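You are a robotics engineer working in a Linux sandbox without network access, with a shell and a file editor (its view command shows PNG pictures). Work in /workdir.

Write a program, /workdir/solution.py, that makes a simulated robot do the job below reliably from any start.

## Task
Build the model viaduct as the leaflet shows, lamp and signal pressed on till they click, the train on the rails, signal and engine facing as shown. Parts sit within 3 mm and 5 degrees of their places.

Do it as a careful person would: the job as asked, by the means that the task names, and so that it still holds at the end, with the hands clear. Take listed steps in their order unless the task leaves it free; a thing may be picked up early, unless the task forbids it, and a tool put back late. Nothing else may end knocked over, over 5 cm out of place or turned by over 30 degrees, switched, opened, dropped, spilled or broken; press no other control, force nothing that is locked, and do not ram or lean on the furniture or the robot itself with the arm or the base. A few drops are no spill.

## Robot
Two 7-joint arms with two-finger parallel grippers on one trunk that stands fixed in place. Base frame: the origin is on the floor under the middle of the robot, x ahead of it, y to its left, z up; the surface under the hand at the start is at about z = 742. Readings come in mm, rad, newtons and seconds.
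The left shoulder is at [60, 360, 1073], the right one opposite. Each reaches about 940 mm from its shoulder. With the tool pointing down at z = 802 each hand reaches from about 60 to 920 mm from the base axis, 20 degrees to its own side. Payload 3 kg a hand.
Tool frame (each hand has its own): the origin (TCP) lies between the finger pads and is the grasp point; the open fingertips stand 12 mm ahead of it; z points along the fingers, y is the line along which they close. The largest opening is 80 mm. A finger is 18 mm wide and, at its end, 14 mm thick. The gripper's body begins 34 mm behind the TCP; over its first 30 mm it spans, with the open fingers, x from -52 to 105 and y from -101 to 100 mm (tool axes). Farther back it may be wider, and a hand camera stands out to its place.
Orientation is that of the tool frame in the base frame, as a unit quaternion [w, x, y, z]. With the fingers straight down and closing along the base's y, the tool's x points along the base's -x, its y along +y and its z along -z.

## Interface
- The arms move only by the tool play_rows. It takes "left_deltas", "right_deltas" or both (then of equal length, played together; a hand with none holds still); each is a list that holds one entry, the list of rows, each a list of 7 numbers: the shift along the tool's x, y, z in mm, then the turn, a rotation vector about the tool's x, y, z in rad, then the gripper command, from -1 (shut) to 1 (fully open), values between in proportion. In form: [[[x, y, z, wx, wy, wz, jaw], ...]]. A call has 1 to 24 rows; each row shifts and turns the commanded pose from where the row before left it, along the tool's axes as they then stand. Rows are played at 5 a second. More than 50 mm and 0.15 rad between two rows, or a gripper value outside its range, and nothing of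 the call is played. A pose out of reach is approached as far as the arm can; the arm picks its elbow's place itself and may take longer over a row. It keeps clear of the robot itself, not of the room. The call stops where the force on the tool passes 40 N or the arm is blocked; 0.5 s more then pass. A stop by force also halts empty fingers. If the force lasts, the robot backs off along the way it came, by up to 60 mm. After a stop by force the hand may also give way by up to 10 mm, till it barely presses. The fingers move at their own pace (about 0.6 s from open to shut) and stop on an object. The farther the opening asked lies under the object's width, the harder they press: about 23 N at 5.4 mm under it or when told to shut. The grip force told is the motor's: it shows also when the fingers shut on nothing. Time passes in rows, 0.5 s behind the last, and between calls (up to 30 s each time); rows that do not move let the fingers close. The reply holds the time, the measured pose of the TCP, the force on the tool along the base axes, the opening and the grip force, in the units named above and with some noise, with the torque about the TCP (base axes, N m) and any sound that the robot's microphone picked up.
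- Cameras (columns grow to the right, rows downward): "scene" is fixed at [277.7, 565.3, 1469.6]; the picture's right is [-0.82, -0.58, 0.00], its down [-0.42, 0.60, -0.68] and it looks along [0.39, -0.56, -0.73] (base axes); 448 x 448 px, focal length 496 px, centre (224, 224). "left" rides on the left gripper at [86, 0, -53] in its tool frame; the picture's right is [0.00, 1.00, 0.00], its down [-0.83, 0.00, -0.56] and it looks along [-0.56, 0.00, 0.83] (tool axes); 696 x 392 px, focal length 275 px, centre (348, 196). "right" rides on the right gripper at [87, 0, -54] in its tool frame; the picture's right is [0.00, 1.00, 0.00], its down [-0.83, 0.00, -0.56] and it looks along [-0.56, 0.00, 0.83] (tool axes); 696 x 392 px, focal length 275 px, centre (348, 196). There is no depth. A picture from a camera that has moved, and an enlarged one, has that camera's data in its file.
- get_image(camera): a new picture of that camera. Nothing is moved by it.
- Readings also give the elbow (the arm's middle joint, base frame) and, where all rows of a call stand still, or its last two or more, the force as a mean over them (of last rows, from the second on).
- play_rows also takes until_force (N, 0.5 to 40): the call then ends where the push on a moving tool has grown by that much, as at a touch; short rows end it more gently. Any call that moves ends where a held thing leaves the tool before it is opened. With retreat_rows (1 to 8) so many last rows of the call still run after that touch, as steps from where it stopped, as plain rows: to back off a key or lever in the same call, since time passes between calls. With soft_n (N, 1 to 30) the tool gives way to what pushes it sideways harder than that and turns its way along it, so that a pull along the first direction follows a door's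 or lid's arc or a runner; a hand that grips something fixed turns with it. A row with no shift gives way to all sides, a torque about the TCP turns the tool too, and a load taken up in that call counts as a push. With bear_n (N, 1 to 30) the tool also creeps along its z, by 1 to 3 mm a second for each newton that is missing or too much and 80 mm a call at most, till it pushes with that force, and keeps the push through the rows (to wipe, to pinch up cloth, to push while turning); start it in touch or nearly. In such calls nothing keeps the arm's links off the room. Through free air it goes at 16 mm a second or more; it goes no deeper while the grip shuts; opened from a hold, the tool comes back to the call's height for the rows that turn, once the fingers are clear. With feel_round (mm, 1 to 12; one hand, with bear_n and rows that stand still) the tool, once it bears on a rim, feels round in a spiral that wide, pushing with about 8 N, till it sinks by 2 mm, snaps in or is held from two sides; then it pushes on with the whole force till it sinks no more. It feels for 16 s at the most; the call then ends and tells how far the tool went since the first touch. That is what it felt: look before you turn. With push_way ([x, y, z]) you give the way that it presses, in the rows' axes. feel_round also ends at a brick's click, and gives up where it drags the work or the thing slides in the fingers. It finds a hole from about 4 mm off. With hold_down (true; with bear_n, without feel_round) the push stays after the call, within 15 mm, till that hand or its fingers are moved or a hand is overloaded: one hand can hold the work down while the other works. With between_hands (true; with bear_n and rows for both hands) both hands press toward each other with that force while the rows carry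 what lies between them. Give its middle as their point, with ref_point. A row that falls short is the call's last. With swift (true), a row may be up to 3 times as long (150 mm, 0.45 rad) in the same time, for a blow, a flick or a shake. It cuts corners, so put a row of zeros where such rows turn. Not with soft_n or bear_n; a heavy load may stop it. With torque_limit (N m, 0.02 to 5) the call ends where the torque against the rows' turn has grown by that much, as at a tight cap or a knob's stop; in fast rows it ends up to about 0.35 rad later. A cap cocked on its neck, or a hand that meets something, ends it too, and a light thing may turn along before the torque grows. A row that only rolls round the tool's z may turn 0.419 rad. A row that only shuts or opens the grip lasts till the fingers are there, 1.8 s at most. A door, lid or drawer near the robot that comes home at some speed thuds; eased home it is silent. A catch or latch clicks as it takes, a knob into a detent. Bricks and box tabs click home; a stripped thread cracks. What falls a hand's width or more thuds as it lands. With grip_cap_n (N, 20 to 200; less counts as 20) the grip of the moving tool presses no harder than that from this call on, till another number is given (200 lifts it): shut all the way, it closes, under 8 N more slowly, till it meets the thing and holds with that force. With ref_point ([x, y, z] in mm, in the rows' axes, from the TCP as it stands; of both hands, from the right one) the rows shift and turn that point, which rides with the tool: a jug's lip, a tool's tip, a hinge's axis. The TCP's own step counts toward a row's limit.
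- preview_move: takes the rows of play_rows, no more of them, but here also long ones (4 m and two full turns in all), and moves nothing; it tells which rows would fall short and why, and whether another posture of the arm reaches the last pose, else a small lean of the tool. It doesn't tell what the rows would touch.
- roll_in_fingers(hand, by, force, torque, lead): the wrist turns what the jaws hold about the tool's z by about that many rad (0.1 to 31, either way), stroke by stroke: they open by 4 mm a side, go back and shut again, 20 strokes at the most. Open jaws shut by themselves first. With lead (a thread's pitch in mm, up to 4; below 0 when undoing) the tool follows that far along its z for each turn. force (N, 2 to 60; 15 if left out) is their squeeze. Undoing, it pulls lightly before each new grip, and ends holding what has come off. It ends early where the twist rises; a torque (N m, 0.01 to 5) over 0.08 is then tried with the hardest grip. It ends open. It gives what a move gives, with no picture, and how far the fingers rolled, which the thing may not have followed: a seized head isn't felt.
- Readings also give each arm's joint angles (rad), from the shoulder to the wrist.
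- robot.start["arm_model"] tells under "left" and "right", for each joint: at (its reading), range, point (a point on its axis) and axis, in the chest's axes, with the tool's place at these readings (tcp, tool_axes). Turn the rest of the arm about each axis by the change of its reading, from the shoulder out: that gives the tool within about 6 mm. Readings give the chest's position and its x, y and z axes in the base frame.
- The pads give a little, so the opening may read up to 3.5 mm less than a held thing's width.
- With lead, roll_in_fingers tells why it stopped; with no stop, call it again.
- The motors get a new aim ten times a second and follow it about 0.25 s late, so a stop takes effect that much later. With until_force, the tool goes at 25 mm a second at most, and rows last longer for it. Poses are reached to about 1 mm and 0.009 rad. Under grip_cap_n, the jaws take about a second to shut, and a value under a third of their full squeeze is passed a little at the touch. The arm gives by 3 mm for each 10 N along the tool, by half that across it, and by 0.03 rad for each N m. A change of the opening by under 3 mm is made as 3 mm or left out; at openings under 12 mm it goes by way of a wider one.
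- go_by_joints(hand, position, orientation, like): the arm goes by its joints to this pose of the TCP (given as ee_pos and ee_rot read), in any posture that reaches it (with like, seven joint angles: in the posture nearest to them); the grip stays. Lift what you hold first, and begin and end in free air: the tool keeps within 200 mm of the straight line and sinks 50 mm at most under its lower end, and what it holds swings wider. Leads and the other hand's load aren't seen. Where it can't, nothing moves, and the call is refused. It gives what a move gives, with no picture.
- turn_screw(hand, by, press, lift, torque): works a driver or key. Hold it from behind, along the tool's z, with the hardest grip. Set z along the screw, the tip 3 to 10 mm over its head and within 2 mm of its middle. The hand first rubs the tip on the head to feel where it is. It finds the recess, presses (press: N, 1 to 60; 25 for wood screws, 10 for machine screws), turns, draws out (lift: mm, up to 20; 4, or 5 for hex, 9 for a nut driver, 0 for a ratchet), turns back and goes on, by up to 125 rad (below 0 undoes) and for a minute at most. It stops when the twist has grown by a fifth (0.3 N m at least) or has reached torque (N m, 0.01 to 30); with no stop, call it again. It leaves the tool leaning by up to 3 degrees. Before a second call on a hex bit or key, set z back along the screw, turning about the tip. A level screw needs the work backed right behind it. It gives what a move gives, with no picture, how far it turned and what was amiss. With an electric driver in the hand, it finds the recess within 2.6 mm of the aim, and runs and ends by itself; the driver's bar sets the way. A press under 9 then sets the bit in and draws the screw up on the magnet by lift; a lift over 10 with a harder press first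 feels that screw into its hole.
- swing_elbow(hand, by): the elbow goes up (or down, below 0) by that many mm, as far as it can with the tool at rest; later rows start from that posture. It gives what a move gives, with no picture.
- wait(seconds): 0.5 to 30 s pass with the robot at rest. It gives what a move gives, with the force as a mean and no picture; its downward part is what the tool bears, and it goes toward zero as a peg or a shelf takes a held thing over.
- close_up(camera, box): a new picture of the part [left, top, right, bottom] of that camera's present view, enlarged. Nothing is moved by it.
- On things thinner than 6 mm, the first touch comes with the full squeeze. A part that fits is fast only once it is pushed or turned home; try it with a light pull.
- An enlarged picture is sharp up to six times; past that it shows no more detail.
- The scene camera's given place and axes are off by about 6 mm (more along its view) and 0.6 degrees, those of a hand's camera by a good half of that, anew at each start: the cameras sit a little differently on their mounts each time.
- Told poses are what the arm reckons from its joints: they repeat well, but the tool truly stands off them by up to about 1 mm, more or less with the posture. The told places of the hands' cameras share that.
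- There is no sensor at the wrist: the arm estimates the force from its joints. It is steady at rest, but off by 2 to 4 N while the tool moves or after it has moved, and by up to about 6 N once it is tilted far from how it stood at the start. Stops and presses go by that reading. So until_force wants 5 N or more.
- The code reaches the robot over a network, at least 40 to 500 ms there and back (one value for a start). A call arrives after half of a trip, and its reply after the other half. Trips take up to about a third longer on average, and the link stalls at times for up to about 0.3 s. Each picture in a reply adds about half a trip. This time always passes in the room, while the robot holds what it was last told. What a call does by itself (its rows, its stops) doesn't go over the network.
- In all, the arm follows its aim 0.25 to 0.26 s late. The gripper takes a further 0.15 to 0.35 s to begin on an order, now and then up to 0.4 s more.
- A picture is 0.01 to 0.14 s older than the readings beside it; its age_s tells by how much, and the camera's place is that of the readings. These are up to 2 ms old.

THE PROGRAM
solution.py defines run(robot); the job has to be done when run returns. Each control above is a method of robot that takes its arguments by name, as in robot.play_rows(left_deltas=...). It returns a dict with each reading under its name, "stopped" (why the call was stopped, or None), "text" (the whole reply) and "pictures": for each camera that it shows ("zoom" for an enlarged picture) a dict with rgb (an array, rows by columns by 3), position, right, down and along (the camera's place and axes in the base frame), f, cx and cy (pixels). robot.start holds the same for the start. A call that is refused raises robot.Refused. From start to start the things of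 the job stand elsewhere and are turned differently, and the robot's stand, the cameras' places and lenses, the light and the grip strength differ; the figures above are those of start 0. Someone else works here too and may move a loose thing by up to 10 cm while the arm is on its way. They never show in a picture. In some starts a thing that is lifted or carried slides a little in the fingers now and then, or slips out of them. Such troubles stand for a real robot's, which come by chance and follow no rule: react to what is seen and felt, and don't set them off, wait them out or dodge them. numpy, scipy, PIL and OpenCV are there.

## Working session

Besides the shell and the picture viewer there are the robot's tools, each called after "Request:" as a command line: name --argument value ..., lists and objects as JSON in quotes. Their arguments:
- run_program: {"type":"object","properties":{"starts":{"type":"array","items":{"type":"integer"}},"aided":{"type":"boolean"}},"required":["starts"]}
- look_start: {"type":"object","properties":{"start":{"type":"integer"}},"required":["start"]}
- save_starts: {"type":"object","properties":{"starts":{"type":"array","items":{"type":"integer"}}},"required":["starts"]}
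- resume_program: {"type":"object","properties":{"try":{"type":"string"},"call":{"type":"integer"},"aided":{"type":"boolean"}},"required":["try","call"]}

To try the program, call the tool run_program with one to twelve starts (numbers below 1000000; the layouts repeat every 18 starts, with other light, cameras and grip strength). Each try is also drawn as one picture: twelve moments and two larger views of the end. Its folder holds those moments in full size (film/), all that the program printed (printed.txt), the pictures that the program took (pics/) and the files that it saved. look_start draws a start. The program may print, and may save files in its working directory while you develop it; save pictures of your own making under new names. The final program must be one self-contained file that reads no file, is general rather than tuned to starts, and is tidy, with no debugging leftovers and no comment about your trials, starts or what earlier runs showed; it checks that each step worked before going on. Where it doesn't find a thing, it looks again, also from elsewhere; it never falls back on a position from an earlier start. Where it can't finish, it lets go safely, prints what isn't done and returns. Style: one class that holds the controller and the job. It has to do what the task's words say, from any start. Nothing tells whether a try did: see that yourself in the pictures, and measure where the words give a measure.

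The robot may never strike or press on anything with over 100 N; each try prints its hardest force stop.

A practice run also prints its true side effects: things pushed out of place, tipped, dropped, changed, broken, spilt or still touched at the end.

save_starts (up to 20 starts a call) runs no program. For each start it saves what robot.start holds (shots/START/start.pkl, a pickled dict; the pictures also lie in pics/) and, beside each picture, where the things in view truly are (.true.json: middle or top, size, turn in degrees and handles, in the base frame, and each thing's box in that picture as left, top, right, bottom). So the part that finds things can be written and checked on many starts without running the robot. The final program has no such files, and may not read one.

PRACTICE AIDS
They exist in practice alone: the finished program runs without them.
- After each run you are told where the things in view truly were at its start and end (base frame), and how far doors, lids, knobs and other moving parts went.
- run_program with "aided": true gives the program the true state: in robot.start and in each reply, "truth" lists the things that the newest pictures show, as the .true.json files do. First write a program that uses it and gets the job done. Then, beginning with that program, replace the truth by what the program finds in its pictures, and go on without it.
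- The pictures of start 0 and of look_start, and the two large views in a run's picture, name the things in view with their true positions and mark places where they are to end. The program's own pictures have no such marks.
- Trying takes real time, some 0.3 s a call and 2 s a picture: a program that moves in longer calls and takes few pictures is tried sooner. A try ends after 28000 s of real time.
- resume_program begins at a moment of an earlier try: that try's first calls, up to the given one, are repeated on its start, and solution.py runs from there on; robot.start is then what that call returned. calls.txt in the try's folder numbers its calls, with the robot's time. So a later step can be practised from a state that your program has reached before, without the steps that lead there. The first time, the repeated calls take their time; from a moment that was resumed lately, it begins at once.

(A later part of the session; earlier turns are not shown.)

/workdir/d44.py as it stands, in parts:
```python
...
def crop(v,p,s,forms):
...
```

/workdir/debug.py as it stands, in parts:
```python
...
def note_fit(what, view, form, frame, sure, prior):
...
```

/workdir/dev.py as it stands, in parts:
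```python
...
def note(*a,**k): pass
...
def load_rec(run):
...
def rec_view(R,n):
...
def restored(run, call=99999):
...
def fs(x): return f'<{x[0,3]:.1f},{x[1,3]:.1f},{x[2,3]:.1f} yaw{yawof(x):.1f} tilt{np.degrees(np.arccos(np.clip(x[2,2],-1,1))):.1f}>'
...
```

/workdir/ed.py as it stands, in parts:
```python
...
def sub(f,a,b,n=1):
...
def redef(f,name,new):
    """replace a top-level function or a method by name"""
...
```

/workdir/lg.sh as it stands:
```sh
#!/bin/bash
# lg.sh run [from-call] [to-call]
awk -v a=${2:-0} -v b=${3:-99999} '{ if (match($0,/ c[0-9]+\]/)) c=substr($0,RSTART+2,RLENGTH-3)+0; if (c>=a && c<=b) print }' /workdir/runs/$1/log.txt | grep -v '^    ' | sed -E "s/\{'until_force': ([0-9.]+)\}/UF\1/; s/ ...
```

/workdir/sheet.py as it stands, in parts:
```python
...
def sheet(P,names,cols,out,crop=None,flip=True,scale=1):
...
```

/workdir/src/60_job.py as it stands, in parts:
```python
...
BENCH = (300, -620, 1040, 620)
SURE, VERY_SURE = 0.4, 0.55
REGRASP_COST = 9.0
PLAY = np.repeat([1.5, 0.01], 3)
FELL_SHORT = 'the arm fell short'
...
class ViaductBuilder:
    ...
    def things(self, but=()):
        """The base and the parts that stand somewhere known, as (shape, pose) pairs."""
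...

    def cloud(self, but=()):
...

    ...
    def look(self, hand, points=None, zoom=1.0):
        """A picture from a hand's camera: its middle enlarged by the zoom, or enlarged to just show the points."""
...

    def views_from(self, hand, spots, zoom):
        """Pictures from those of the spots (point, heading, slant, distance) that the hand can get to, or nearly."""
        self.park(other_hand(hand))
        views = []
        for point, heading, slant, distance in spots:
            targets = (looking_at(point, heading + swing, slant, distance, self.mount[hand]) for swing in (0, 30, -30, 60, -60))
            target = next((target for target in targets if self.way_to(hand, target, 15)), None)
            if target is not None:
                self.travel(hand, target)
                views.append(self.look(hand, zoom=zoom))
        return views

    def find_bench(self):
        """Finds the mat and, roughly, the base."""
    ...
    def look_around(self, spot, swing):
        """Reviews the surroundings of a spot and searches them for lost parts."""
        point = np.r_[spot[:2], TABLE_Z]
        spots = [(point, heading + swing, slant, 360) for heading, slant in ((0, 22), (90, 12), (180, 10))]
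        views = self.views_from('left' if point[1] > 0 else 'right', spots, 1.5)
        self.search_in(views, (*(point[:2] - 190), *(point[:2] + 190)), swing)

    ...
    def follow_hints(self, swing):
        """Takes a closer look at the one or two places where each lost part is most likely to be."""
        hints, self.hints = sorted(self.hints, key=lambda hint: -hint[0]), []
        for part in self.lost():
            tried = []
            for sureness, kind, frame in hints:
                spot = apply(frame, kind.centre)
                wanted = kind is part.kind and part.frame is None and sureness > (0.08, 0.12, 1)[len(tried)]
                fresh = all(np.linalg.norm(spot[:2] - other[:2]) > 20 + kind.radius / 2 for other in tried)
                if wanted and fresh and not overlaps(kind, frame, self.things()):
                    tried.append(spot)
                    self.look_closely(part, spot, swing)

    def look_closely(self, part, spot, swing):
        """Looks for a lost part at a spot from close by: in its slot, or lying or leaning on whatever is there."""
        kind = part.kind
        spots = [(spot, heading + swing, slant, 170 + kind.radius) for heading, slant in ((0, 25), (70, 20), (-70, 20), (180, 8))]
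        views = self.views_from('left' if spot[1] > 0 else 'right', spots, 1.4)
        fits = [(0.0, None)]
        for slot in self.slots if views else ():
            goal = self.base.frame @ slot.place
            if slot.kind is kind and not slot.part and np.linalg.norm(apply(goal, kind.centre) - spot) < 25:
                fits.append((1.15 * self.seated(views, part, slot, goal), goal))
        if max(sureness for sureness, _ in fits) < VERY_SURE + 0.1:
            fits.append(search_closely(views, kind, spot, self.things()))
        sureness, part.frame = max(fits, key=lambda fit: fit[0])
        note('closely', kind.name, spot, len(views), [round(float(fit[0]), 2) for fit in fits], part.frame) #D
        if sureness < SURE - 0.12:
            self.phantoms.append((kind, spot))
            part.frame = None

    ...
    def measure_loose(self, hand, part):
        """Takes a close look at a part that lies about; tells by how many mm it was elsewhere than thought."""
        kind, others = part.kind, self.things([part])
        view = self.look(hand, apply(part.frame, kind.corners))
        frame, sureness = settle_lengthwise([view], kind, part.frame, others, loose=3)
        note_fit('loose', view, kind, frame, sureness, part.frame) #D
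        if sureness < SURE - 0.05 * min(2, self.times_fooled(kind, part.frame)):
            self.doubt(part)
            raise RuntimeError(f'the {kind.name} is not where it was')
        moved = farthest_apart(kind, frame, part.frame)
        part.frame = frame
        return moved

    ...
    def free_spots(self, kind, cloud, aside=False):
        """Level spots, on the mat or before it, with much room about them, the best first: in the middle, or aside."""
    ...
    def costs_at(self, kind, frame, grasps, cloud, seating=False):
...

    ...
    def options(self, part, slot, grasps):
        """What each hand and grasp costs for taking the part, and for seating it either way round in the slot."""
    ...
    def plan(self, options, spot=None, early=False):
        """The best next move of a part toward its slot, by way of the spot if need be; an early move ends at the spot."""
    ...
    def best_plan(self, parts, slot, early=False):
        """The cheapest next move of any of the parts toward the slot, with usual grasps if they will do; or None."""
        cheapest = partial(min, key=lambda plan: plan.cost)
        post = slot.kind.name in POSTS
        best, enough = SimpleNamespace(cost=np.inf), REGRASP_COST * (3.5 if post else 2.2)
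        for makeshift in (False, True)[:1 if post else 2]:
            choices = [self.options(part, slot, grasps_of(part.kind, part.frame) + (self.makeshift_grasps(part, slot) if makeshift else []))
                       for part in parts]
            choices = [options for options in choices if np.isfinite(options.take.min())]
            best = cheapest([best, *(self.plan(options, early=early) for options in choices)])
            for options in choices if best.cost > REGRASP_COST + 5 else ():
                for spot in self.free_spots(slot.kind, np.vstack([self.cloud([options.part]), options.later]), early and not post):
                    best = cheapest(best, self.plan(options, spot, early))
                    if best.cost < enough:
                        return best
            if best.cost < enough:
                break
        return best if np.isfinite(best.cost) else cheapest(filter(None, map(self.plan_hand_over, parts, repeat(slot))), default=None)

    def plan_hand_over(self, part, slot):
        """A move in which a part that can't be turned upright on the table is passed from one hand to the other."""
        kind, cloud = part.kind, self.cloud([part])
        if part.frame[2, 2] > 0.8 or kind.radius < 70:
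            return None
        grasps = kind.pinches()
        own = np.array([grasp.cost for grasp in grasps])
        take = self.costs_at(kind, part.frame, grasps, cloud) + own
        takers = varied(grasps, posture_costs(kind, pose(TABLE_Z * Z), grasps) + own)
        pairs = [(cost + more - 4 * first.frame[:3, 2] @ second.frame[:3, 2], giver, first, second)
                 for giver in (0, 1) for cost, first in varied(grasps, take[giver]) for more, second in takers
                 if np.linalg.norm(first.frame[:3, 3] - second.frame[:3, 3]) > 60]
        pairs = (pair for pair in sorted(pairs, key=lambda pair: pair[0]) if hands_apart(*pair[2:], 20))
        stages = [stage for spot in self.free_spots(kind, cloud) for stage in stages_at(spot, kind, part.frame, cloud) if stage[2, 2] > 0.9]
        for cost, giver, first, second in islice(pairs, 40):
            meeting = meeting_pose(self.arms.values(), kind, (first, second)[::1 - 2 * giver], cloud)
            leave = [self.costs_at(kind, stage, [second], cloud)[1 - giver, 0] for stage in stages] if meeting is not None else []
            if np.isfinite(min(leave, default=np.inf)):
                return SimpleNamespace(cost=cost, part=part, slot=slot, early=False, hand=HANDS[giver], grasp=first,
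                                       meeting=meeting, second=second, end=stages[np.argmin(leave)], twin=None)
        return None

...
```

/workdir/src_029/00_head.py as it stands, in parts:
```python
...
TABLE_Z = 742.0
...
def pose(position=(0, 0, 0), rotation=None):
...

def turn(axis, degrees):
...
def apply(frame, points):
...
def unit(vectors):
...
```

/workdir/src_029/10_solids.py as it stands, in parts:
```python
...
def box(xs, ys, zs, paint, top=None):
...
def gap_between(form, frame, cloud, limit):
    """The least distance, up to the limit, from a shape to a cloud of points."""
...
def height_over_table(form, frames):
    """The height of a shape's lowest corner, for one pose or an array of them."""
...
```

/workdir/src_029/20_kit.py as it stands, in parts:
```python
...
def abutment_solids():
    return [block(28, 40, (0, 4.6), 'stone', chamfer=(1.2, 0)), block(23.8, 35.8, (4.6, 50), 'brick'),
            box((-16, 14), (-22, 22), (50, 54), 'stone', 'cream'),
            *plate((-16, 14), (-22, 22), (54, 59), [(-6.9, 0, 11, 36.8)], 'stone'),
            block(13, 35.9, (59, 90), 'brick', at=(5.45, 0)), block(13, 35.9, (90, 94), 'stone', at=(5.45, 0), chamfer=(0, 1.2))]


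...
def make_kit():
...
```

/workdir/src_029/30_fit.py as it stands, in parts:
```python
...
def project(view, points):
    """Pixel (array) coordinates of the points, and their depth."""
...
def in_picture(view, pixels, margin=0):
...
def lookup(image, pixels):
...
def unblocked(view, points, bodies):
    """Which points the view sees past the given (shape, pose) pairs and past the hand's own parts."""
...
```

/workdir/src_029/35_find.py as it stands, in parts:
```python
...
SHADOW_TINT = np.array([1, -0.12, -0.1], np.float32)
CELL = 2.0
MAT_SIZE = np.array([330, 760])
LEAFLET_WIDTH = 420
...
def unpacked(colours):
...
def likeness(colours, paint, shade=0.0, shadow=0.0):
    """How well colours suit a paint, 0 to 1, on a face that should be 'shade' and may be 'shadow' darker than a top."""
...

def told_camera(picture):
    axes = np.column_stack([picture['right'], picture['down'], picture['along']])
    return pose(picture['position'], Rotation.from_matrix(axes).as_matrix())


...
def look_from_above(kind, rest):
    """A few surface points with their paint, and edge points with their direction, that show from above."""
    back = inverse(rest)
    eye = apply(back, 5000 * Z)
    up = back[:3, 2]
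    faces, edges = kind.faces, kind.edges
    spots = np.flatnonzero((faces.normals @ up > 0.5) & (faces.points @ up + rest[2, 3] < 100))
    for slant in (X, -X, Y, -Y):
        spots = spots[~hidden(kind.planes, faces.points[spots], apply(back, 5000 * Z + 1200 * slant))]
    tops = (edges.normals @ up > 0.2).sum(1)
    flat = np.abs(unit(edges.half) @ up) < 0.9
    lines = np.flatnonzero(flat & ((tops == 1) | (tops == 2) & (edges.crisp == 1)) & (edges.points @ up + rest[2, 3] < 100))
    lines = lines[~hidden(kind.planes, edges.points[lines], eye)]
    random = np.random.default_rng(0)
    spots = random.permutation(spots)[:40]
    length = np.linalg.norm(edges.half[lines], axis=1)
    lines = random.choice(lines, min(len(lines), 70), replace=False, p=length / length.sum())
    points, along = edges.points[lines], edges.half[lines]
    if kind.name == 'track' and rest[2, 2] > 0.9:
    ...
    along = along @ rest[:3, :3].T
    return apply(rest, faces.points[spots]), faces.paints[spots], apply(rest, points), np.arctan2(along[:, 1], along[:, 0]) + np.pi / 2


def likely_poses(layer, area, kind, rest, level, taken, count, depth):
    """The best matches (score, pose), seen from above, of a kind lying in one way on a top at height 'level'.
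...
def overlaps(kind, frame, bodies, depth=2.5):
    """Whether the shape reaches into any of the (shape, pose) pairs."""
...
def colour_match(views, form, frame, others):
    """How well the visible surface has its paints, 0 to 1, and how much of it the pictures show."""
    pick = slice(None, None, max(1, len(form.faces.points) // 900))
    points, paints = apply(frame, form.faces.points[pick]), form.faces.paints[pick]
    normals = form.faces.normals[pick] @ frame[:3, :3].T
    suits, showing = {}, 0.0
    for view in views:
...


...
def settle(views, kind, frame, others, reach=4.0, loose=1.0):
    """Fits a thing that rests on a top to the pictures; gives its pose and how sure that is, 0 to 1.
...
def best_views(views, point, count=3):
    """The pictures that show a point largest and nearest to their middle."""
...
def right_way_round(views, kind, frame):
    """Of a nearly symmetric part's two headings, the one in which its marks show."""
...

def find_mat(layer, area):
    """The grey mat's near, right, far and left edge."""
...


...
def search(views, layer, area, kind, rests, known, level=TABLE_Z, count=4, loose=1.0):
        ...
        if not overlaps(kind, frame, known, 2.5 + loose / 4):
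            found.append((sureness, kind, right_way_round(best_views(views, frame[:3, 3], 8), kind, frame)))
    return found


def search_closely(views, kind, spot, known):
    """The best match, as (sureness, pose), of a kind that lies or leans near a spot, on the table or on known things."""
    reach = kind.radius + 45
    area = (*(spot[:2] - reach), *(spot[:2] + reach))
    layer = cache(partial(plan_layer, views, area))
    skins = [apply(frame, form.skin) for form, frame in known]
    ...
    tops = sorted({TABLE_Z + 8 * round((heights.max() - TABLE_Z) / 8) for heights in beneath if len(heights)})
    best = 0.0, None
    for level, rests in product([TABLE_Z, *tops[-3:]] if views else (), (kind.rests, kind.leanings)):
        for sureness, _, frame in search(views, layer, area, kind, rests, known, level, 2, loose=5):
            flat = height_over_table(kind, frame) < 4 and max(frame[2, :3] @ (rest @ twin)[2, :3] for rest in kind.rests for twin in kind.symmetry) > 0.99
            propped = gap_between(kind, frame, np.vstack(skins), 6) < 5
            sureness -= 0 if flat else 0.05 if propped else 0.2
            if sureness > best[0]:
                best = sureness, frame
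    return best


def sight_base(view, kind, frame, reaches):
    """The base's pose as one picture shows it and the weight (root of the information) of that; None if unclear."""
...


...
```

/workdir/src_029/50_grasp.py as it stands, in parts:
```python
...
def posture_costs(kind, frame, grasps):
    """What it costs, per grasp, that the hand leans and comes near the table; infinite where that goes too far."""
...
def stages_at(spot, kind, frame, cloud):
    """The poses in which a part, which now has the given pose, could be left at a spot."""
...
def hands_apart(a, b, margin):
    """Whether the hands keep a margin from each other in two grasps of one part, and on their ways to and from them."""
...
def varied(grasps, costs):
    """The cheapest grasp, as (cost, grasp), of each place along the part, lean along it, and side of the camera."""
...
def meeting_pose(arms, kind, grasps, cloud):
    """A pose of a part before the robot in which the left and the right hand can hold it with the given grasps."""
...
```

```bash
cd /workdir && export OMP_NUM_THREADS=1 OPENBLAS_NUM_THREADS=1 && cat > d50.py <<'E'
from dev import *
B=restored('031_start37',310); part=[p for p in B.parts if p.kind.name=='track'][0]; slot=B.slots[9]; kind=part.kind
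self=B; part.frame=pose((472,119.5,752.6),turn(Z,-179.5)@turn(X,180)); cloud=self.cloud([part])
grasps = kind.pinches(); own = np.array([grasp.cost for grasp in grasps])
take = self.costs_at(kind, part.frame, grasps, cloud) + own
takers = varied(grasps, posture_costs(kind, pose(TABLE_Z * Z), grasps) + own)
pairs = [(cost + more - 4 * first.frame[:3, 2] @ second.frame[:3, 2], giver, first, second)
         for giver in (0, 1) for cost, first in varied(grasps, take[giver]) for more, second in takers
         if np.linalg.norm(first.frame[:3, 3] - second.frame[:3, 3]) > 60]
print(len(pairs),len(takers))
stages = [stage for spot in self.free_spots(kind, cloud) for stage in stages_at(spot, kind, part.frame, cloud) if stage[2, 2] > 0.9]; print(len(stages))
t=time.time(); n=0
for i,(cost,giver,first,second) in enumerate(sorted(pairs,key=lambda p:p[0])):
    if not hands_apart(first,second,20): continue
    n+=1; m=meeting_pose(self.arms.values(), kind, (first, second)[::1 - 2 * giver], cloud)
    leave = [self.costs_at(kind, stage, [second], cloud)[1 - giver, 0] for stage in stages] if m is not None else []
    if n<12 or m is not None: print(i,n,round(cost,1),giver,first.frame[0,[3,0,2]].round(1),second.frame[0,[3,0,2]].round(1),round(np.degrees(np.arccos(first.frame[:3,2]@second.frame[:3,2]))),m is not None,min(leave,default=None),round(time.time()-t))
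    if np.isfinite(min(leave,default=np.inf)) or n>300: break
E
python d50.py | tail -30
```

```text
13451 160
26
0 1 11.6 0 [30.  1.  0.] [-30.   1.   0.] 180 False None 0
1 2 11.6 0 [30.  1.  0.] [-30.  -1.   0.] 180 False None 0
2 3 11.6 0 [30. -1.  0.] [-30.   1.   0.] 180 False None 0
3 4 11.6 0 [30. -1.  0.] [-30.  -1.   0.] 180 False None 0
4 5 11.6 1 [30.  1.  0.] [-30.   1.   0.] 180 False None 0
5 6 11.6 1 [30.  1.  0.] [-30.  -1.   0.] 180 False None 0
6 7 11.6 1 [30. -1.  0.] [-30.   1.   0.] 180 False None 0
7 8 11.6 1 [30. -1.  0.] [-30.  -1.   0.] 180 False None 0
8 9 11.6 0 [-30.   1.   0.] [30. -1.  0.] 180 False None 0
9 10 11.6 0 [-30.   1.   0.] [30.  1.  0.] 180 False None 0
10 11 11.6 1 [-30.   1.   0.] [30. -1.  0.] 180 False None 0
68 69 11.8 0 [15.  -1.  -0.2] [-42.   1.   0.] 170 True 0.05759999999999893 1
```

```bash
cd /workdir && cat > e72.py <<'E'
from ed import *
# hand-over
sub(J,"                 if np.linalg.norm(first.frame[:3, 3] - second.frame[:3, 3]) > 60]","                 if np.linalg.norm(first.frame[:3, 3] - second.frame[:3, 3]) > 60 and first.frame[:3, 2] @ second.frame[:3, 2] > -0.993]")
sub(J,"islice(pairs, 40)","islice(pairs, 100)")
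# track the right way up
sub(F,"def find_mat(",'''def right_way_up(views, kind, frame, others):
    """The track's plain underside fits wherever the track does, so it lies the right way up if its rails show at all."""
    if kind.name == 'track' and frame[2, 2] < -0.9:
        upright, sureness = settle(views, kind, frame @ pose(kind.high[2] * Z, turn(X, 180)), others)
        if sureness > 0.3:
            return upright
    return frame


def find_mat(''')
sub(F,"""            found.append((sureness, kind, right_way_round(best_views(views, frame[:3, 3], 8), kind, frame)))""",
"""            frame = right_way_round(best_views(views, frame[:3, 3], 8), kind, frame)
            found.append((sureness, kind, right_way_up(near, kind, frame, known)))""")
sub(F,"""def search_closely(views, kind, spot, known):
    \"\"\"The best match, as (sureness, pose), of a kind that lies or leans near a spot, on the table or on known things.\"\"\"
    reach = kind.radius + 45
    area = (*(spot[:2] - reach), *(spot[:2] + reach))
""","""def area_about(spot, reach):
    return (*(spot[:2] - reach), *(spot[:2] + reach))


def search_closely(views, kind, spot, known):
    \"\"\"The best match, as (sureness, pose), of a kind that lies or leans near a spot, on the table or on known things.\"\"\"
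    area = area_about(spot, kind.radius + 45)
""")
sub(J,"(*(point[:2] - 190), *(point[:2] + 190))","area_about(point, 190)")
sub(F,"def sight_base(",'''def better_match(view, kind, frame, sureness, others):
    """Another way of lying, at about the same place, if it suits the picture clearly better; gives pose and sureness."""
    spot = apply(frame, kind.centre)
    area = area_about(spot, kind.radius + 45)
    rivals = search([view], cache(partial(plan_layer, [view], area)), area, kind, kind.rests, others, count=2, loose=3)
    rivals = [(rival, score) for score, _, rival in rivals if np.linalg.norm(apply(rival, kind.centre) - spot) < 25]
    rival, score = max(rivals, key=lambda item: item[1], default=(None, 0))
    return (rival, score) if score > max(SURE, sureness) + 0.1 else (frame, sureness)


def sight_base(''')
sub(J,"SURE, VERY_SURE = 0.4, 0.55\n","")
sub(F,"CELL = 2.0\n","SURE, VERY_SURE = 0.4, 0.55\nCELL = 2.0\n")
sub(J,"""        note_fit('loose', view, kind, frame, sureness, part.frame) #D
""","""        note_fit('loose', view, kind, frame, sureness, part.frame) #D
        if sureness < VERY_SURE:
            frame, sureness = better_match(view, kind, frame, sureness, others)
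            note('better', sureness, frame) #D
        frame = right_way_up([view], kind, frame, others)
""")
# closer looks: more ways to look, and the hint's own pose
sub(J,"""    def views_from(self, hand, spots, zoom):
        \"\"\"Pictures from those of the spots (point, heading, slant, distance) that the hand can get to, or nearly.\"\"\"""",
"""    def views_from(self, hand, spots, zoom, most=6):
        \"\"\"Pictures from the first of the spots (point, heading, slant, distance) that the hand can get to, or nearly.\"\"\"""")
sub(J,"""                views.append(self.look(hand, zoom=zoom))
        return views""","""                views.append(self.look(hand, zoom=zoom))
            if len(views) == most:
                break
        return views""")
sub(J,"""for heading, slant in ((0, 22), (90, 12), (180, 10))]
        views = self.views_from('left' if point[1] > 0 else 'right', spots, 1.5)""","""for heading, slant in ((0, 22), (90, 12), (180, 10), (0, 45))]
        views = self.views_from('left' if point[1] > 0 else 'right', spots, 1.5, 3)""")
sub(J,"""        spots = [(spot, heading + swing, slant, 170 + kind.radius) for heading, slant in ((0, 25), (70, 20), (-70, 20), (180, 8))]
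        views = self.views_from('left' if spot[1] > 0 else 'right', spots, 1.4)
        fits = [(0.0, None)]
""","""        angles = ((0, 25), (70, 20), (-70, 20), (180, 8), (-30, 48), (30, 55))
        spots = [(spot, heading + swing, slant, 170 + kind.radius) for heading, slant in angles]
        views = self.views_from('left' if spot[1] > 0 else 'right', spots, 1.4, 4)
        fits = [(0.0, None)]
""")
sub(J,"def look_closely(self, part, spot, swing):","def look_closely(self, part, spot, swing, hint=None):")
sub(J,"""                    tried.append(spot)
                    self.look_closely(part, spot, swing)""","""                    tried.append(spot)
                    self.look_closely(part, spot, swing, frame)""")
sub(J,"""            fits.append(search_closely(views, kind, spot, self.things()))
""","""            fits.append(search_closely(views, kind, spot, self.things(), hint))
""")
sub(F,"def search_closely(views, kind, spot, known):","def search_closely(views, kind, spot, known, hint=None):")
sub(F,"""    best = 0.0, None
    for level, rests in product([TABLE_Z, *tops[-3:]] if views else (), (kind.rests, kind.leanings)):
        for sureness, _, frame in search(views, layer, area, kind, rests, known, level, 2, loose=5):
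            flat = height_over_table(kind, frame) < 4 and max(frame[2, :3] @ (rest @ twin)[2, :3] for rest in kind.rests for twin in kind.symmetry) > 0.99
            propped = gap_between(kind, frame, np.vstack(skins), 6) < 5
            sureness -= 0 if flat else 0.05 if propped else 0.2
            if sureness > best[0]:
                best = sureness, frame
    return best""","""    found = [] if hint is None else refined(views, kind, hint, known, 3)
    for level, rests in product([TABLE_Z, *tops[-3:]], (kind.rests, kind.leanings)):
        found += search(views, layer, area, kind, rests, known, level, 2, loose=5)
    best = 0.0, None
    for sureness, _, frame in found:
        resting = max(frame[2, :3] @ (rest @ twin)[2, :3] for rest in kind.rests for twin in kind.symmetry) > 0.99
        if not resting or height_over_table(kind, frame) > 4:
            sureness -= 0.05 if gap_between(kind, frame, np.vstack(skins), 6) < 5 else 0.2
        if sureness > best[0]:
            best = sureness, frame
    return best""")
sub(J,"        if max(sureness for sureness, _ in fits) < VERY_SURE + 0.1:","        if views and max(sureness for sureness, _ in fits) < VERY_SURE + 0.1:")
redef(F,'search','''
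def refined(views, kind, guess, known, loose):
    """The match, as (sureness, kind, pose), that a guess leads to, in a list: an empty one if a known thing is there."""
    near = best_views(views, apply(guess, kind.centre))
    frame, sureness = settle(near, kind, guess, known, loose=loose)
    if loose > 1:
        frame, sureness = settle(near, kind, frame, known, 3, loose)
    if overlaps(kind, frame, known, 2.5 + loose / 4):
        return []
    frame = right_way_round(best_views(views, frame[:3, 3], 8), kind, frame)
    return [(sureness, kind, right_way_up(near, kind, frame, known))]


def search(views, layer, area, kind, rests, known, level=TABLE_Z, count=4, loose=1.0):
    """Fair matches of a kind within the area and clear of the known things, as (sureness, kind, pose)."""
    guesses, wanted = [], (18 if kind.radius < 40 else 8) * count // (1 + len(rests) // 2)
    for rest in rests:
        for score, frame in likely_poses(layer, area, kind, rest, level, known, max(3, wanted), 1.5 + loose):
            colour, showing = colour_match(best_views(views, apply(frame, kind.centre)), kind, frame, known)
            guesses.append((colour * min(1.0, 0.4 + showing) * score ** 0.5, frame))
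    guesses.sort(key=lambda item: -item[0])
    return [match for _, guess in guesses[:2 * count + len(rests) - 1] for match in refined(views, kind, guess, known, loose)]
''')
# no early move to where the part already is
sub(J,"""                    best = cheapest(best, self.plan(options, spot, early))
""","""                    if not early or post or np.linalg.norm(spot[:2] - options.part.frame[:2, 3]) > 60:
                        best = cheapest(best, self.plan(options, spot, early))
""")
# the abutment's narrow pocket is mostly in shadow
sub(K,"            box((-16, 14), (-22, 22), (50, 54), 'stone', 'cream'),","            box((-16, 14), (-22, 22), (50, 54), 'stone', 'pit'),")
sub(F,"    'red':","    'pit': (0.0, 0.14, 0.28, 0.8, 0.13, 0.2),\n    'red':")
E
python e72.py && python build.py && cat t_surv3.py
```

```text
2464 lines
from dev import *
import dev,t_miss
# replays the surveys of recorded runs and compares with what those runs found
for run in sys.argv[1:]:
    s=int(run.split('start')[1]); dev.RUNOF[s]=run; t0=time.time(); B=surveyed(s); above,vs=t_miss.survey_views(s)
    old=[(p.kind,p.frame) for p in B.parts if p.frame is not None]
    for p in B.parts: p.frame=None
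    log=[]; dev.note=lambda *a: log.append(a[1:]) if a[0]=='found' else 0
    B.find_all(above,vs); out=[]
    for n,su,T in log:
        k=B.kit[n]; d=[min(farthest_apart(k,T,o@tw) for tw in k.symmetry) for m,o in old if m is k] or [-1]
        if su<.5 or not 0<=min(d)<5 or n=='wagon': out.append(f'{n[:4]}{su:.2f}'+('' if 0<=min(d)<5 else f'!{min(d):.0f}{fs(T)}'))
    print(run,round(time.time()-t0),len(above),'LOST',[p.kind.name for p in B.lost()],' '.join(out),flush=True)
```

```bash
cd /workdir && export OMP_NUM_THREADS=1 OPENBLAS_NUM_THREADS=1 && (python t_surv3.py 031_start46 031_start48 031_start41 031_start45 029_start44 > /tmp/a.txt 2>&1 & python t_surv3.py 029_start30 029_start50 029_start53 021_start42 021_start39 > /tmp/b.txt 2>&1; wait); cat /tmp/a.txt /tmp/b.txt; cat > d51.py <<'E'
from dev import *
K=make_kit()
for run in sorted(os.path.basename(p) for p in glob.glob('runs/0[23][019]_*') if os.path.exists(p+'/rec.pkl')):
    R=load_rec(run)
    for r in R:
        if r['what']=='loose' and r['sure']<0.55:
            st=[x for x in R if x['what']=='view' and x['n']==r['n']][0]; B=restored(run,st['call']); k=K[r['name']]
            others=[(f,T) for f,T in B.things() if not(f.name==k.name and np.linalg.norm(T[:3,3]-r['prior'][:3,3])<30)]
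            t=time.time(); f,s=better_match(rec_view(R,r['n']),k,r['frame'],r['sure'],others)
            print(run,r['n'],k.name,round(r['sure'],2),fs(r['frame']),*(('->',round(s,2),fs(f)) if s!=r['sure'] else ()),round(time.time()-t),flush=True)
E
python d51.py; W=150 ./lg.sh 031_start48 0 160 | grep -E 'closely|MISHAP|world|found abut'
```

```text
031_start46 25 24 LOST [] wago0.67 abut0.60!233<910.7,296.3,742.2 yaw-153.2 tilt2.2>
031_start48 29 24 LOST ['abutment'] arch0.48 wago0.55 abut0.47
031_start41 22 12 LOST [] wago0.66
031_start45 19 12 LOST [] wago0.51
029_start44 21 12 LOST [] wago0.58
029_start30 26 12 LOST ['abutment'] wago0.58
029_start50 23 12 LOST [] arch0.49 engi0.45 wago0.44
029_start53 21 12 LOST [] wago0.70
021_start42 20 12 LOST [] wago0.64
021_start39 20 12 LOST [] wago0.69
021_start37 138 abutment 0.03 <785.4,310.1,851.8 yaw-0.1 tilt178.9> 1
021_start40 33 deck 0.11 <524.3,80.4,743.6 yaw-91.1 tilt2.1> 2
021_start40 100 track 0.27 <501.7,52.2,754.2 yaw89.9 tilt179.3> 1
021_start42 80 signal 0.19 <478.6,-2.1,739.9 yaw4.7 tilt0.2> -> 0.9 <471.9,-2.7,741.6 yaw0.3 tilt0.1> 1
021_start42 88 wagon 0.07 <537.1,-240.3,741.5 yaw-90.4 tilt4.1> 0
021_start42 92 wagon 0.5 <598.2,-315.5,753.8 yaw85.8 tilt89.4> 0
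021_start43 96 signal 0.26 <511.1,0.2,740.2 yaw1.6 tilt0.2> -> 0.91 <498.9,0.2,741.2 yaw2.4 tilt0.2> 1
021_start47 30 abutment 0.45 <693.1,203.2,773.4 yaw-86.3 tilt93.2> 1
021_start47 131 wagon 0.01 <918.4,493.5,742.1 yaw173.9 tilt1.4> 0
021_start50 173 wagon 0.25 <913.4,-366.7,742.0 yaw-89.9 tilt0.6> 0
021_start53 163 engine 0.2 <670.0,-170.5,874.7 yaw-97.9 tilt86.9> 0
029_start30 31 abutment 0.02 <565.9,302.1,754.7 yaw133.9 tilt89.7> 1
029_start44 41 hut 0.01 <635.7,122.8,742.8 yaw27.9 tilt0.6> 0
029_start44 94 signal 0.01 <486.6,0.0,740.1 yaw-3.9 tilt0.4> -> 0.91 <483.2,14.8,741.4 yaw-1.2 tilt0.2> 1
029_start47 21 deck 0.15 <562.3,87.5,743.0 yaw-89.8 tilt1.0> 3
029_start53 34 pier 0.55 <813.5,180.5,741.2 yaw1.0 tilt1.9> 1
031_start37 61 track 0.17 <517.6,-324.0,739.3 yaw94.9 tilt0.5> 1
031_start46 97 abutment 0.2 <902.5,293.3,741.5 yaw30.4 tilt2.4> -> 0.9 <908.6,294.9,741.0 yaw-153.1 tilt3.8> 1
031_start46 126 abutment 0.22 <901.4,290.6,741.9 yaw27.5 tilt2.3> -> 0.9 <909.0,294.8,741.4 yaw-153.1 tilt3.7> 1
031_start46 142 abutment 0.41 <903.0,292.8,741.6 yaw26.8 tilt2.0> -> 0.67 <912.6,297.2,741.1 yaw-153.6 tilt2.0> 1
031_start46 145 deck 0.32 <636.0,-35.6,742.6 yaw-85.1 tilt0.4> 2
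[c47] found abutment 0.46 <690.7,186.3,742.8 yaw136.1 tilt0.9>
[c57] closely abutment [539.1 307.1 789.1] 4 [0.0, 0.27] <561.7,305.5,755.2 yaw-13.2 tilt87.6>
[c100] closely abutment [502.8 301.1 788.8] 4 [0.0, 0.13] <517.7,305.2,834.7 yaw4.2 tilt178.6>
[c100] world [ 569. -395. 899. 365.] ['abutment']
[c139] closely abutment [548.6 357.9 789. ] 4 [0.0, 0.16] <514.0,308.1,836.2 yaw-175.9 tilt179.0>
[c148] closely abutment [547.5 294.1 804.9] 4 [0.0, 0.25] <561.7,305.3,755.1 yaw19.9 tilt88.1>
[c148] MISHAP the abutment is nowhere to be seen
```

```bash
cd /workdir && export OMP_NUM_THREADS=1 OPENBLAS_NUM_THREADS=1 && W=150 ./lg.sh 031_start48 148 260 | grep -E 'closely|MISHAP|found abut|loose.*abut|PLAN' | head; cat > d49.py <<'E'
from d44 import *
run='031_start48'; R=load_rec(run); k=K['abutment']; ims={}
r=[r for r in R if r['what']=='loose' and r['name']=='abutment' and r['frame'][2,2]<.5][0]; T=r['frame']; print(T.round(2))
for r in R:
  if r['what']=='view' and (r['n']<12 or 47<r['call']<58):
    n=r['n']; v=rec_view(R,n); p=project(v,apply(T,k.centre))[0]
    if not in_picture(v,p,10): continue
    f,s=settle([v],k,T,[],loose=1); print(n,r['call'],p.round(),fs(f),round(s,2),np.round(colour_match([v],k,f,[]),2))
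    ims[str(n)]=crop(v,apply(T,k.centre),200/(v.f*70/project(v,apply(T,k.centre))[1]),[(k,f)])
print([np.round(r[2,:3],2) for r in k.rests])
sheet(ims,list(ims)[:6],3,'v/fit.png')
E
python d49.py
```

```text
[c148] closely abutment [547.5 294.1 804.9] 4 [0.0, 0.25] <561.7,305.3,755.1 yaw19.9 tilt88.1>
[c148] MISHAP the abutment is nowhere to be seen
[c166] closely abutment [514. 301.8 756.7] 4 [0.0, 0.35] <561.9,305.1,756.4 yaw-8.9 tilt90.9>
[c166] PLAN signal left cost 46.72 w 4.60 lean 16 16 from <864.7,53.5,751.2 yaw-162.9 tilt96.0> to <508.6,-267.5,748.3 yaw-162.9 tilt96.0>
[c180] PLAN abutment left cost 0.10 w 13 lean 1 0 from <690.3,185.4,743.3 yaw135.7 tilt0.6> to slot
[c183] loose v70 abutment 0.81 <690.2,185.9,743.7 yaw135.9 tilt0.6> d [0.2 0. 0.4] [0.6 0.2 0.1]
[c198] PLAN abutment right cost 16.61 w 44 lean 46 45 from <561.9,305.1,756.4 yaw-8.9 tilt90.9> to <453.5,-0.9,740.0 yaw-120.0 tilt0.0>
[c204] loose v74 abutment 0.64 <561.1,305.7,754.6 yaw36.1 tilt90.8> d [-0.8 0.3 -1.7] [0.7 0.2 0.4]
[c215] PLAN abutment right cost 0.10 w 13 lean 1 0 from <452.9,-1.1,740.0 yaw-120.0 tilt0.6> to slot
[c220] loose v76 abutment 0.87 <452.6,0.1,739.6 yaw-119.8 tilt0.2> d [-0.6 1. -0.4] [ 0.3 -0.5 0.2]
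[[  0.01   0.08  -1.   561.14]
 [  0.01  -1.    -0.08 305.67]
 [ -1.    -0.01  -0.01 754.55]
 [  0.     0.     0.     1.  ]]
0 3 [566.  81.] <562.7,306.0,754.4 yaw47.1 tilt90.8> 0.47 [0.57 1.  ]
6 15 [517.  59.] <562.7,305.7,754.4 yaw63.6 tilt90.5> 0.49 [0.68 0.97]
7 17 [309.  59.] <562.1,305.2,754.5 yaw-30.1 tilt90.8> 0.27 [0.28 0.97]
21 51 [331. 136.] <562.9,305.3,754.2 yaw45.5 tilt90.4> 0.42 [0.43 1.  ]
22 53 [375. 157.] <562.0,306.1,754.5 yaw67.1 tilt90.4> 0.41 [0.54 1.  ]
23 55 [301. 173.] <562.4,304.9,754.3 yaw-49.3 tilt90.4> 0.3 [0.34 1.  ]
24 57 [348. 226.] <561.0,305.1,754.6 yaw18.6 tilt91.1> 0.38 [0.43 1.  ]
[array([0., 0., 1.]), array([-1.,  0.,  0.]), array([1.  , 0.  , 0.04]), array([-0.  , -1.  ,  0.04]), array([0.  , 1.  , 0.04]), array([-0.,  0., -1.])]
```

View /workdir/v/fit.png

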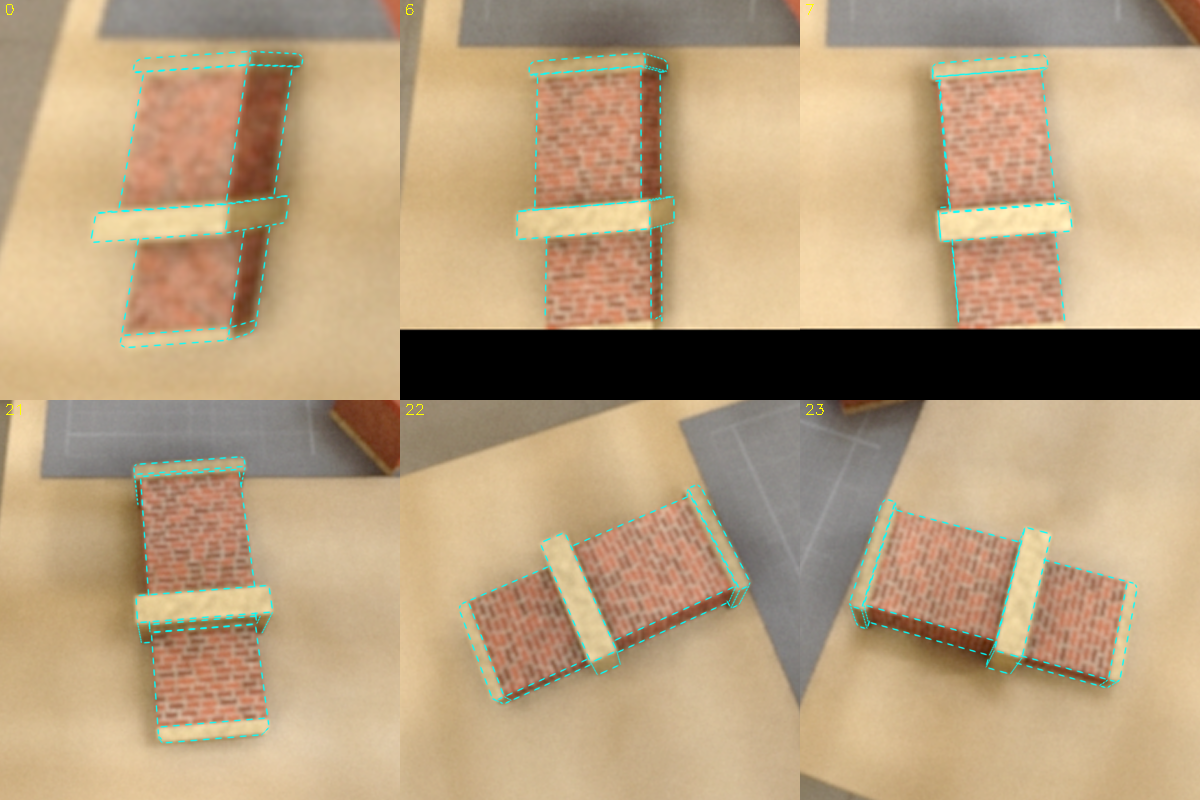

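```bash
cd /workdir && export OMP_NUM_THREADS=1 OPENBLAS_NUM_THREADS=1 && cat > d52.py <<'E'
from dev import *
K=make_kit()
def sample(v,k,T,up):
    P=apply(T,k.faces.points); N=k.faces.normals@T[:3,:3].T; px=project(v,P)[0]
    ok=(k.faces.paints=='brick')&((N[:,2]>.8) if up else (abs(N[:,2])<.3))&in_picture(v,px,2)&((unit(v.camera[:3,3]-P)*N).sum(1)>.25)
    ok[ok]=unblocked(v,P[ok],[(k,T)])
    return unpacked(lookup(v.colours,px[ok])) if ok.sum()>30 else None
for run in sorted(os.path.basename(p) for p in glob.glob('runs/0[123][0179]_*') if os.path.exists(p+'/rec.pkl')):
    R=load_rec(run); done=set()
    for r in R:
        if r['what']=='loose' and r['sure']>.45 and r['name'] in('abutment','pier','arch','parapet') and abs(r['frame'][2,2])<.3:
            k=K[r['name']]; T=r['frame']; out=[]
            for n in ([r['n']]+list(range(r['n']-1,r['n']-5,-1))):
                v=rec_view(R,n); f,s=settle([v],k,T,[])
                c=sample(v,k,f,True) if s>.25 else None
                if c is not None: out.append(f"{np.median(c,0).round(2)}{likeness(c,'brick').mean():.2f}")
            print(run,k.name,*out)
R=load_rec('031_start48'); k=K['abutment']; T=[r for r in R if r['what']=='loose' and r['name']=='abutment' and r['frame'][2,2]<.5][0]['frame']
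for n in (0,6,7,21,22,23,24):
    c=sample(rec_view(R,n),k,T,True); print(n,np.percentile(c,[15,50,85],axis=0).round(2).tolist().__repr__()[:0],np.median(c,0).round(2),c.std(0).round(2),likeness(c,'brick').mean().round(2))
E
python d52.py
```

```text
011_start0 arch [-0.06  0.4   0.34]0.71
019_start30 abutment [-0.04  0.39  0.26]0.65
021_start47 abutment [0.   0.48 0.31]0.63 [-0.08  0.58  0.31]0.87 [-0.09  0.59  0.31]0.88 [-0.16  0.62  0.35]0.90
029_start30 abutment [-0.02  0.39  0.26]0.64 [-0.01  0.45  0.29]0.72 [-0.11  0.42  0.28]0.79 [-0.16  0.44  0.28]0.84 [-0.18  0.48  0.29]0.87
030_start30 abutment [-0.1   0.39  0.26]0.67
031_start48 abutment [-0.11  0.42  0.29]0.71
0  [0.24 0.3  0.24] [0.11 0.05 0.03] 0.3
6  [0.14 0.35 0.21] [0.09 0.05 0.03] 0.43
7  [0.34 0.25 0.19] [0.08 0.04 0.02] 0.16
21  [0.15 0.28 0.21] [0.09 0.06 0.03] 0.3
22  [0.16 0.34 0.2 ] [0.12 0.06 0.03] 0.38
23  [0.22 0.25 0.19] [0.09 0.05 0.02] 0.21
24  [0.21 0.28 0.2 ] [0.18 0.06 0.03] 0.28
```

```bash
cd /workdir && export OMP_NUM_THREADS=1 OPENBLAS_NUM_THREADS=1 && cat > e73.py <<'E'
from ed import *
sub(F,"    'pit': (0.0, 0.14, 0.28, 0.8, 0.13, 0.2),","    'pale brick': (-0.02, 0.44, 0.26, 0.42, 0.19, 0.14), 'pit': (0.0, 0.14, 0.28, 0.8, 0.13, 0.2),")
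sub(F,"def told_camera(",'''def in_daylight(paints, upward):
    """The paints as they look on faces whose normals point up by so much: brick that faces the light looks pale."""
    return np.where((paints == 'brick') & (upward > 0.8), 'pale brick', paints)


def told_camera(''')
sub(F,"""    return apply(rest, faces.points[spots]), faces.paints[spots], apply(rest, points), np.arctan2(along[:, 1], along[:, 0]) + np.pi / 2""",
"""    return (apply(rest, faces.points[spots]), in_daylight(faces.paints[spots], faces.normals[spots] @ up),
            apply(rest, points), np.arctan2(along[:, 1], along[:, 0]) + np.pi / 2)""")
sub(F,"""    points, paints = apply(frame, form.faces.points[pick]), form.faces.paints[pick]
    normals = form.faces.normals[pick] @ frame[:3, :3].T
""","""    points, normals = apply(frame, form.faces.points[pick]), form.faces.normals[pick] @ frame[:3, :3].T
    paints = in_daylight(form.faces.paints[pick], normals[:, 2])
""")
E
python e73.py && sed -i "s/if su<.5 or not/if su<.5 or n=='abutment' or not/; s/print(run,round(time.time()-t0)/print(run,[(k.name,round(s,2),fs(f)) for s,k,f in sorted(B.hints,key=lambda h:-h[0]) if any(p.kind is k for p in B.lost())][:3],round(time.time()-t0)/" t_surv3.py && (python t_surv3.py 031_start48 030_start30 > /tmp/a.txt 2>&1 & python t_surv3.py 029_start30 019_start30 018_start12 > /tmp/b.txt 2>&1; wait); cat /tmp/a.txt /tmp/b.txt
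```

```text
031_start48 [('abutment', 0.5, '<562.0,305.5,755.9 yaw98.6 tilt89.9>'), ('abutment', 0.35, '<561.6,305.5,755.4 yaw-7.0 tilt87.5>'), ('abutment', 0.35, '<561.4,305.2,755.8 yaw-15.1 tilt87.7>')] 29 24 LOST ['abutment'] arch0.50 wago0.55 abut0.47
030_start30 [] 27 12 LOST [] abut0.74 wago0.56 abut0.77
029_start30 [] 26 12 LOST [] abut0.74 wago0.58 abut0.76
019_start30 [] 26 12 LOST [] abut0.74 wago0.59 abut0.71
018_start12 [('abutment', 0.66, '<453.0,297.9,756.0 yaw-18.8 tilt89.6>'), ('abutment', 0.62, '<561.7,306.0,755.7 yaw58.6 tilt90.5>'), ('abutment', 0.62, '<453.0,297.4,756.9 yaw149.1 tilt89.2>')] 25 12 LOST ['abutment'] abut0.73 wago0.59
```

```bash
cd /workdir && export OMP_NUM_THREADS=1 OPENBLAS_NUM_THREADS=1 && sed -i "s/r\['sure'\]<0.55/0.55<=r['sure']<0.75/" d51.py && python d51.py > /tmp/a.txt; wc -l /tmp/a.txt; awk '{print $3}' /tmp/a.txt | sort | uniq -c | tr '\n' ' '; grep -- '->' /tmp/a.txt
```

```text
29 /tmp/a.txt
      9 abutment       8 deck       3 engine       3 lamp       2 pier       1 signal       3 wagon 021_start39 25 abutment 0.73 <608.4,272.2,742.4 yaw-107.5 tilt0.2> -> 0.87 <608.5,272.2,742.5 yaw-107.5 tilt0.2> 1
021_start50 26 abutment 0.7 <879.3,232.8,742.3 yaw-120.8 tilt0.1> -> 0.88 <879.4,232.8,742.3 yaw-120.8 tilt0.1> 1
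021_start53 25 abutment 0.74 <648.8,214.7,742.3 yaw-91.1 tilt0.3> -> 0.91 <648.8,214.7,742.4 yaw-91.1 tilt0.3> 1
029_start50 30 abutment 0.74 <879.8,232.9,742.3 yaw-120.8 tilt0.0> -> 0.91 <879.9,232.8,742.3 yaw-120.8 tilt0.0> 1
```

```bash
cd /workdir; ls; wc -l src/*; cat build.py; cat lg.sh
```

```text
build.py
cal.pkl
d1.py
d10.py
d11.py
d12.py
d13.py
d14.py
d15.py
d16.py
d17.py
d18.py
d19.py
d2.py
d20.py
d21.py
d22.py
d23.py
d24.py
d25.py
d26.py
d27.py
d28.py
d29.py
d3.py
d30.py
d31.py
d32.py
d33.py
d34.py
d35.py
d36.py
d37.py
d38.py
d39.py
d4.py
d40.py
d41.py
d42.py
d43.py
d44.py
d45.py
d46.py
d47.py
d48.py
d49.py
d5.py
d50.py
d51.py
d52.py
d6.py
d7.py
d8.py
d9.py
debug.py
dev.py
dims.py
e1.py
e70.py
e71.py
e72.py
e73.py
ed.py
lg.sh
lib0.py
mkset.py
mkset2.py
o1.txt
o2.txt
p40.py
p41.py
p42.py
p43.py
p44.py
p45.py
p46.py
p47.py
p48.py
p49.py
p50.py
p51.py
p52.py
p53.py
pics
pp.py
probe_head.py
runs
sheet.py
shots
showfit.py
sim.py
sm.sh
solution.py
src
src_013
src_015
src_018
src_019
src_021
src_029
src_tmp0
src_tmp2
start0
t_col.py
t_col2.py
t_det.py
t_dims.py
t_false.py
t_far.py
t_feat.py
t_feat2.py
t_hut.py
t_ik.py
t_leaf.py
t_load.py
t_miss.py
t_plan.py
t_refit.py
t_score.py
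t_score2.py
t_score3.py
t_surv.py
t_surv2.py
t_surv3.py
t_why.py
tab.py
v
vw.py
zf.py
zoomfit.py
    85 src/00_head.py
   196 src/10_solids.py
   190 src/20_kit.py
   171 src/30_fit.py
   403 src/35_find.py
    55 src/40_arm.py
   336 src/50_grasp.py
   957 src/60_job.py
  2393 total
import glob,sys,re
parts=[open(f).read().rstrip('\n') for f in sorted(glob.glob('/workdir/src/*.py'))]
s='\n\n\n'.join(parts)+'\n'
if 'final' in sys.argv: s=''.join(l for l in s.splitlines(True) if not l.rstrip().endswith('#D'))
else: s+='\n\n'+open('/workdir/debug.py').read()
if 'resume' in sys.argv:
    import pickle,zlib,base64
    R=pickle.load(open(glob.glob(f'/workdir/runs/{sys.argv[2]}/rec.pkl')[0],'rb')); r=[r for r in R if r['what']=='state' and r['call']<=int(sys.argv[3])][-1]
    s=s.replace('_STATE = None',f"_STATE = ({r['call']}, {base64.b64encode(zlib.compress(r['blob']))!r})"); print('resume at call',r['call'])
if 'survey' in sys.argv: s+='\nViaductBuilder.build = lambda self: note_state(self)\n'
if 'inject' in sys.argv: s+='''
_seat = ViaductBuilder.seat
def _off(self, hand, slot, target, height):
    o = {2: (0, 2.4), 4: (2.2, 0), 6: (-2.3, 0), 8: (2.6, 0), 9: (2.3, 0), 10: (-2.3, 0), 11: (0, -2.2), 14: (0, 2)}.get(slot.number, (0, 0))
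    note('INJECT', slot.kind.name, o)
    return _seat(self, hand, slot, shifted(target, self.base.frame[:3, :2] @ o), height)
ViaductBuilder.seat = _off
'''
compile(s,'solution.py','exec'); open('/workdir/solution.py','w').write(s); print(len(s.splitlines()),'lines')
#!/bin/bash
# lg.sh run [from-call] [to-call]
awk -v a=${2:-0} -v b=${3:-99999} '{ if (match($0,/ c[0-9]+\]/)) c=substr($0,RSTART+2,RLENGTH-3)+0; if (c>=a && c<=b) print }' /workdir/runs/$1/log.txt | grep -v '^    ' | sed -E "s/\{'until_force': ([0-9.]+)\}/UF\1/; s/stopped in row ([0-9]+) \((left|right) hand\)/STOP\1/; s/: the force on the tool changed.*as[a-z ]*//; s/^\[[0-9]+s /[/; s/ +/ /g" | cut -c1-${W:-200}
```

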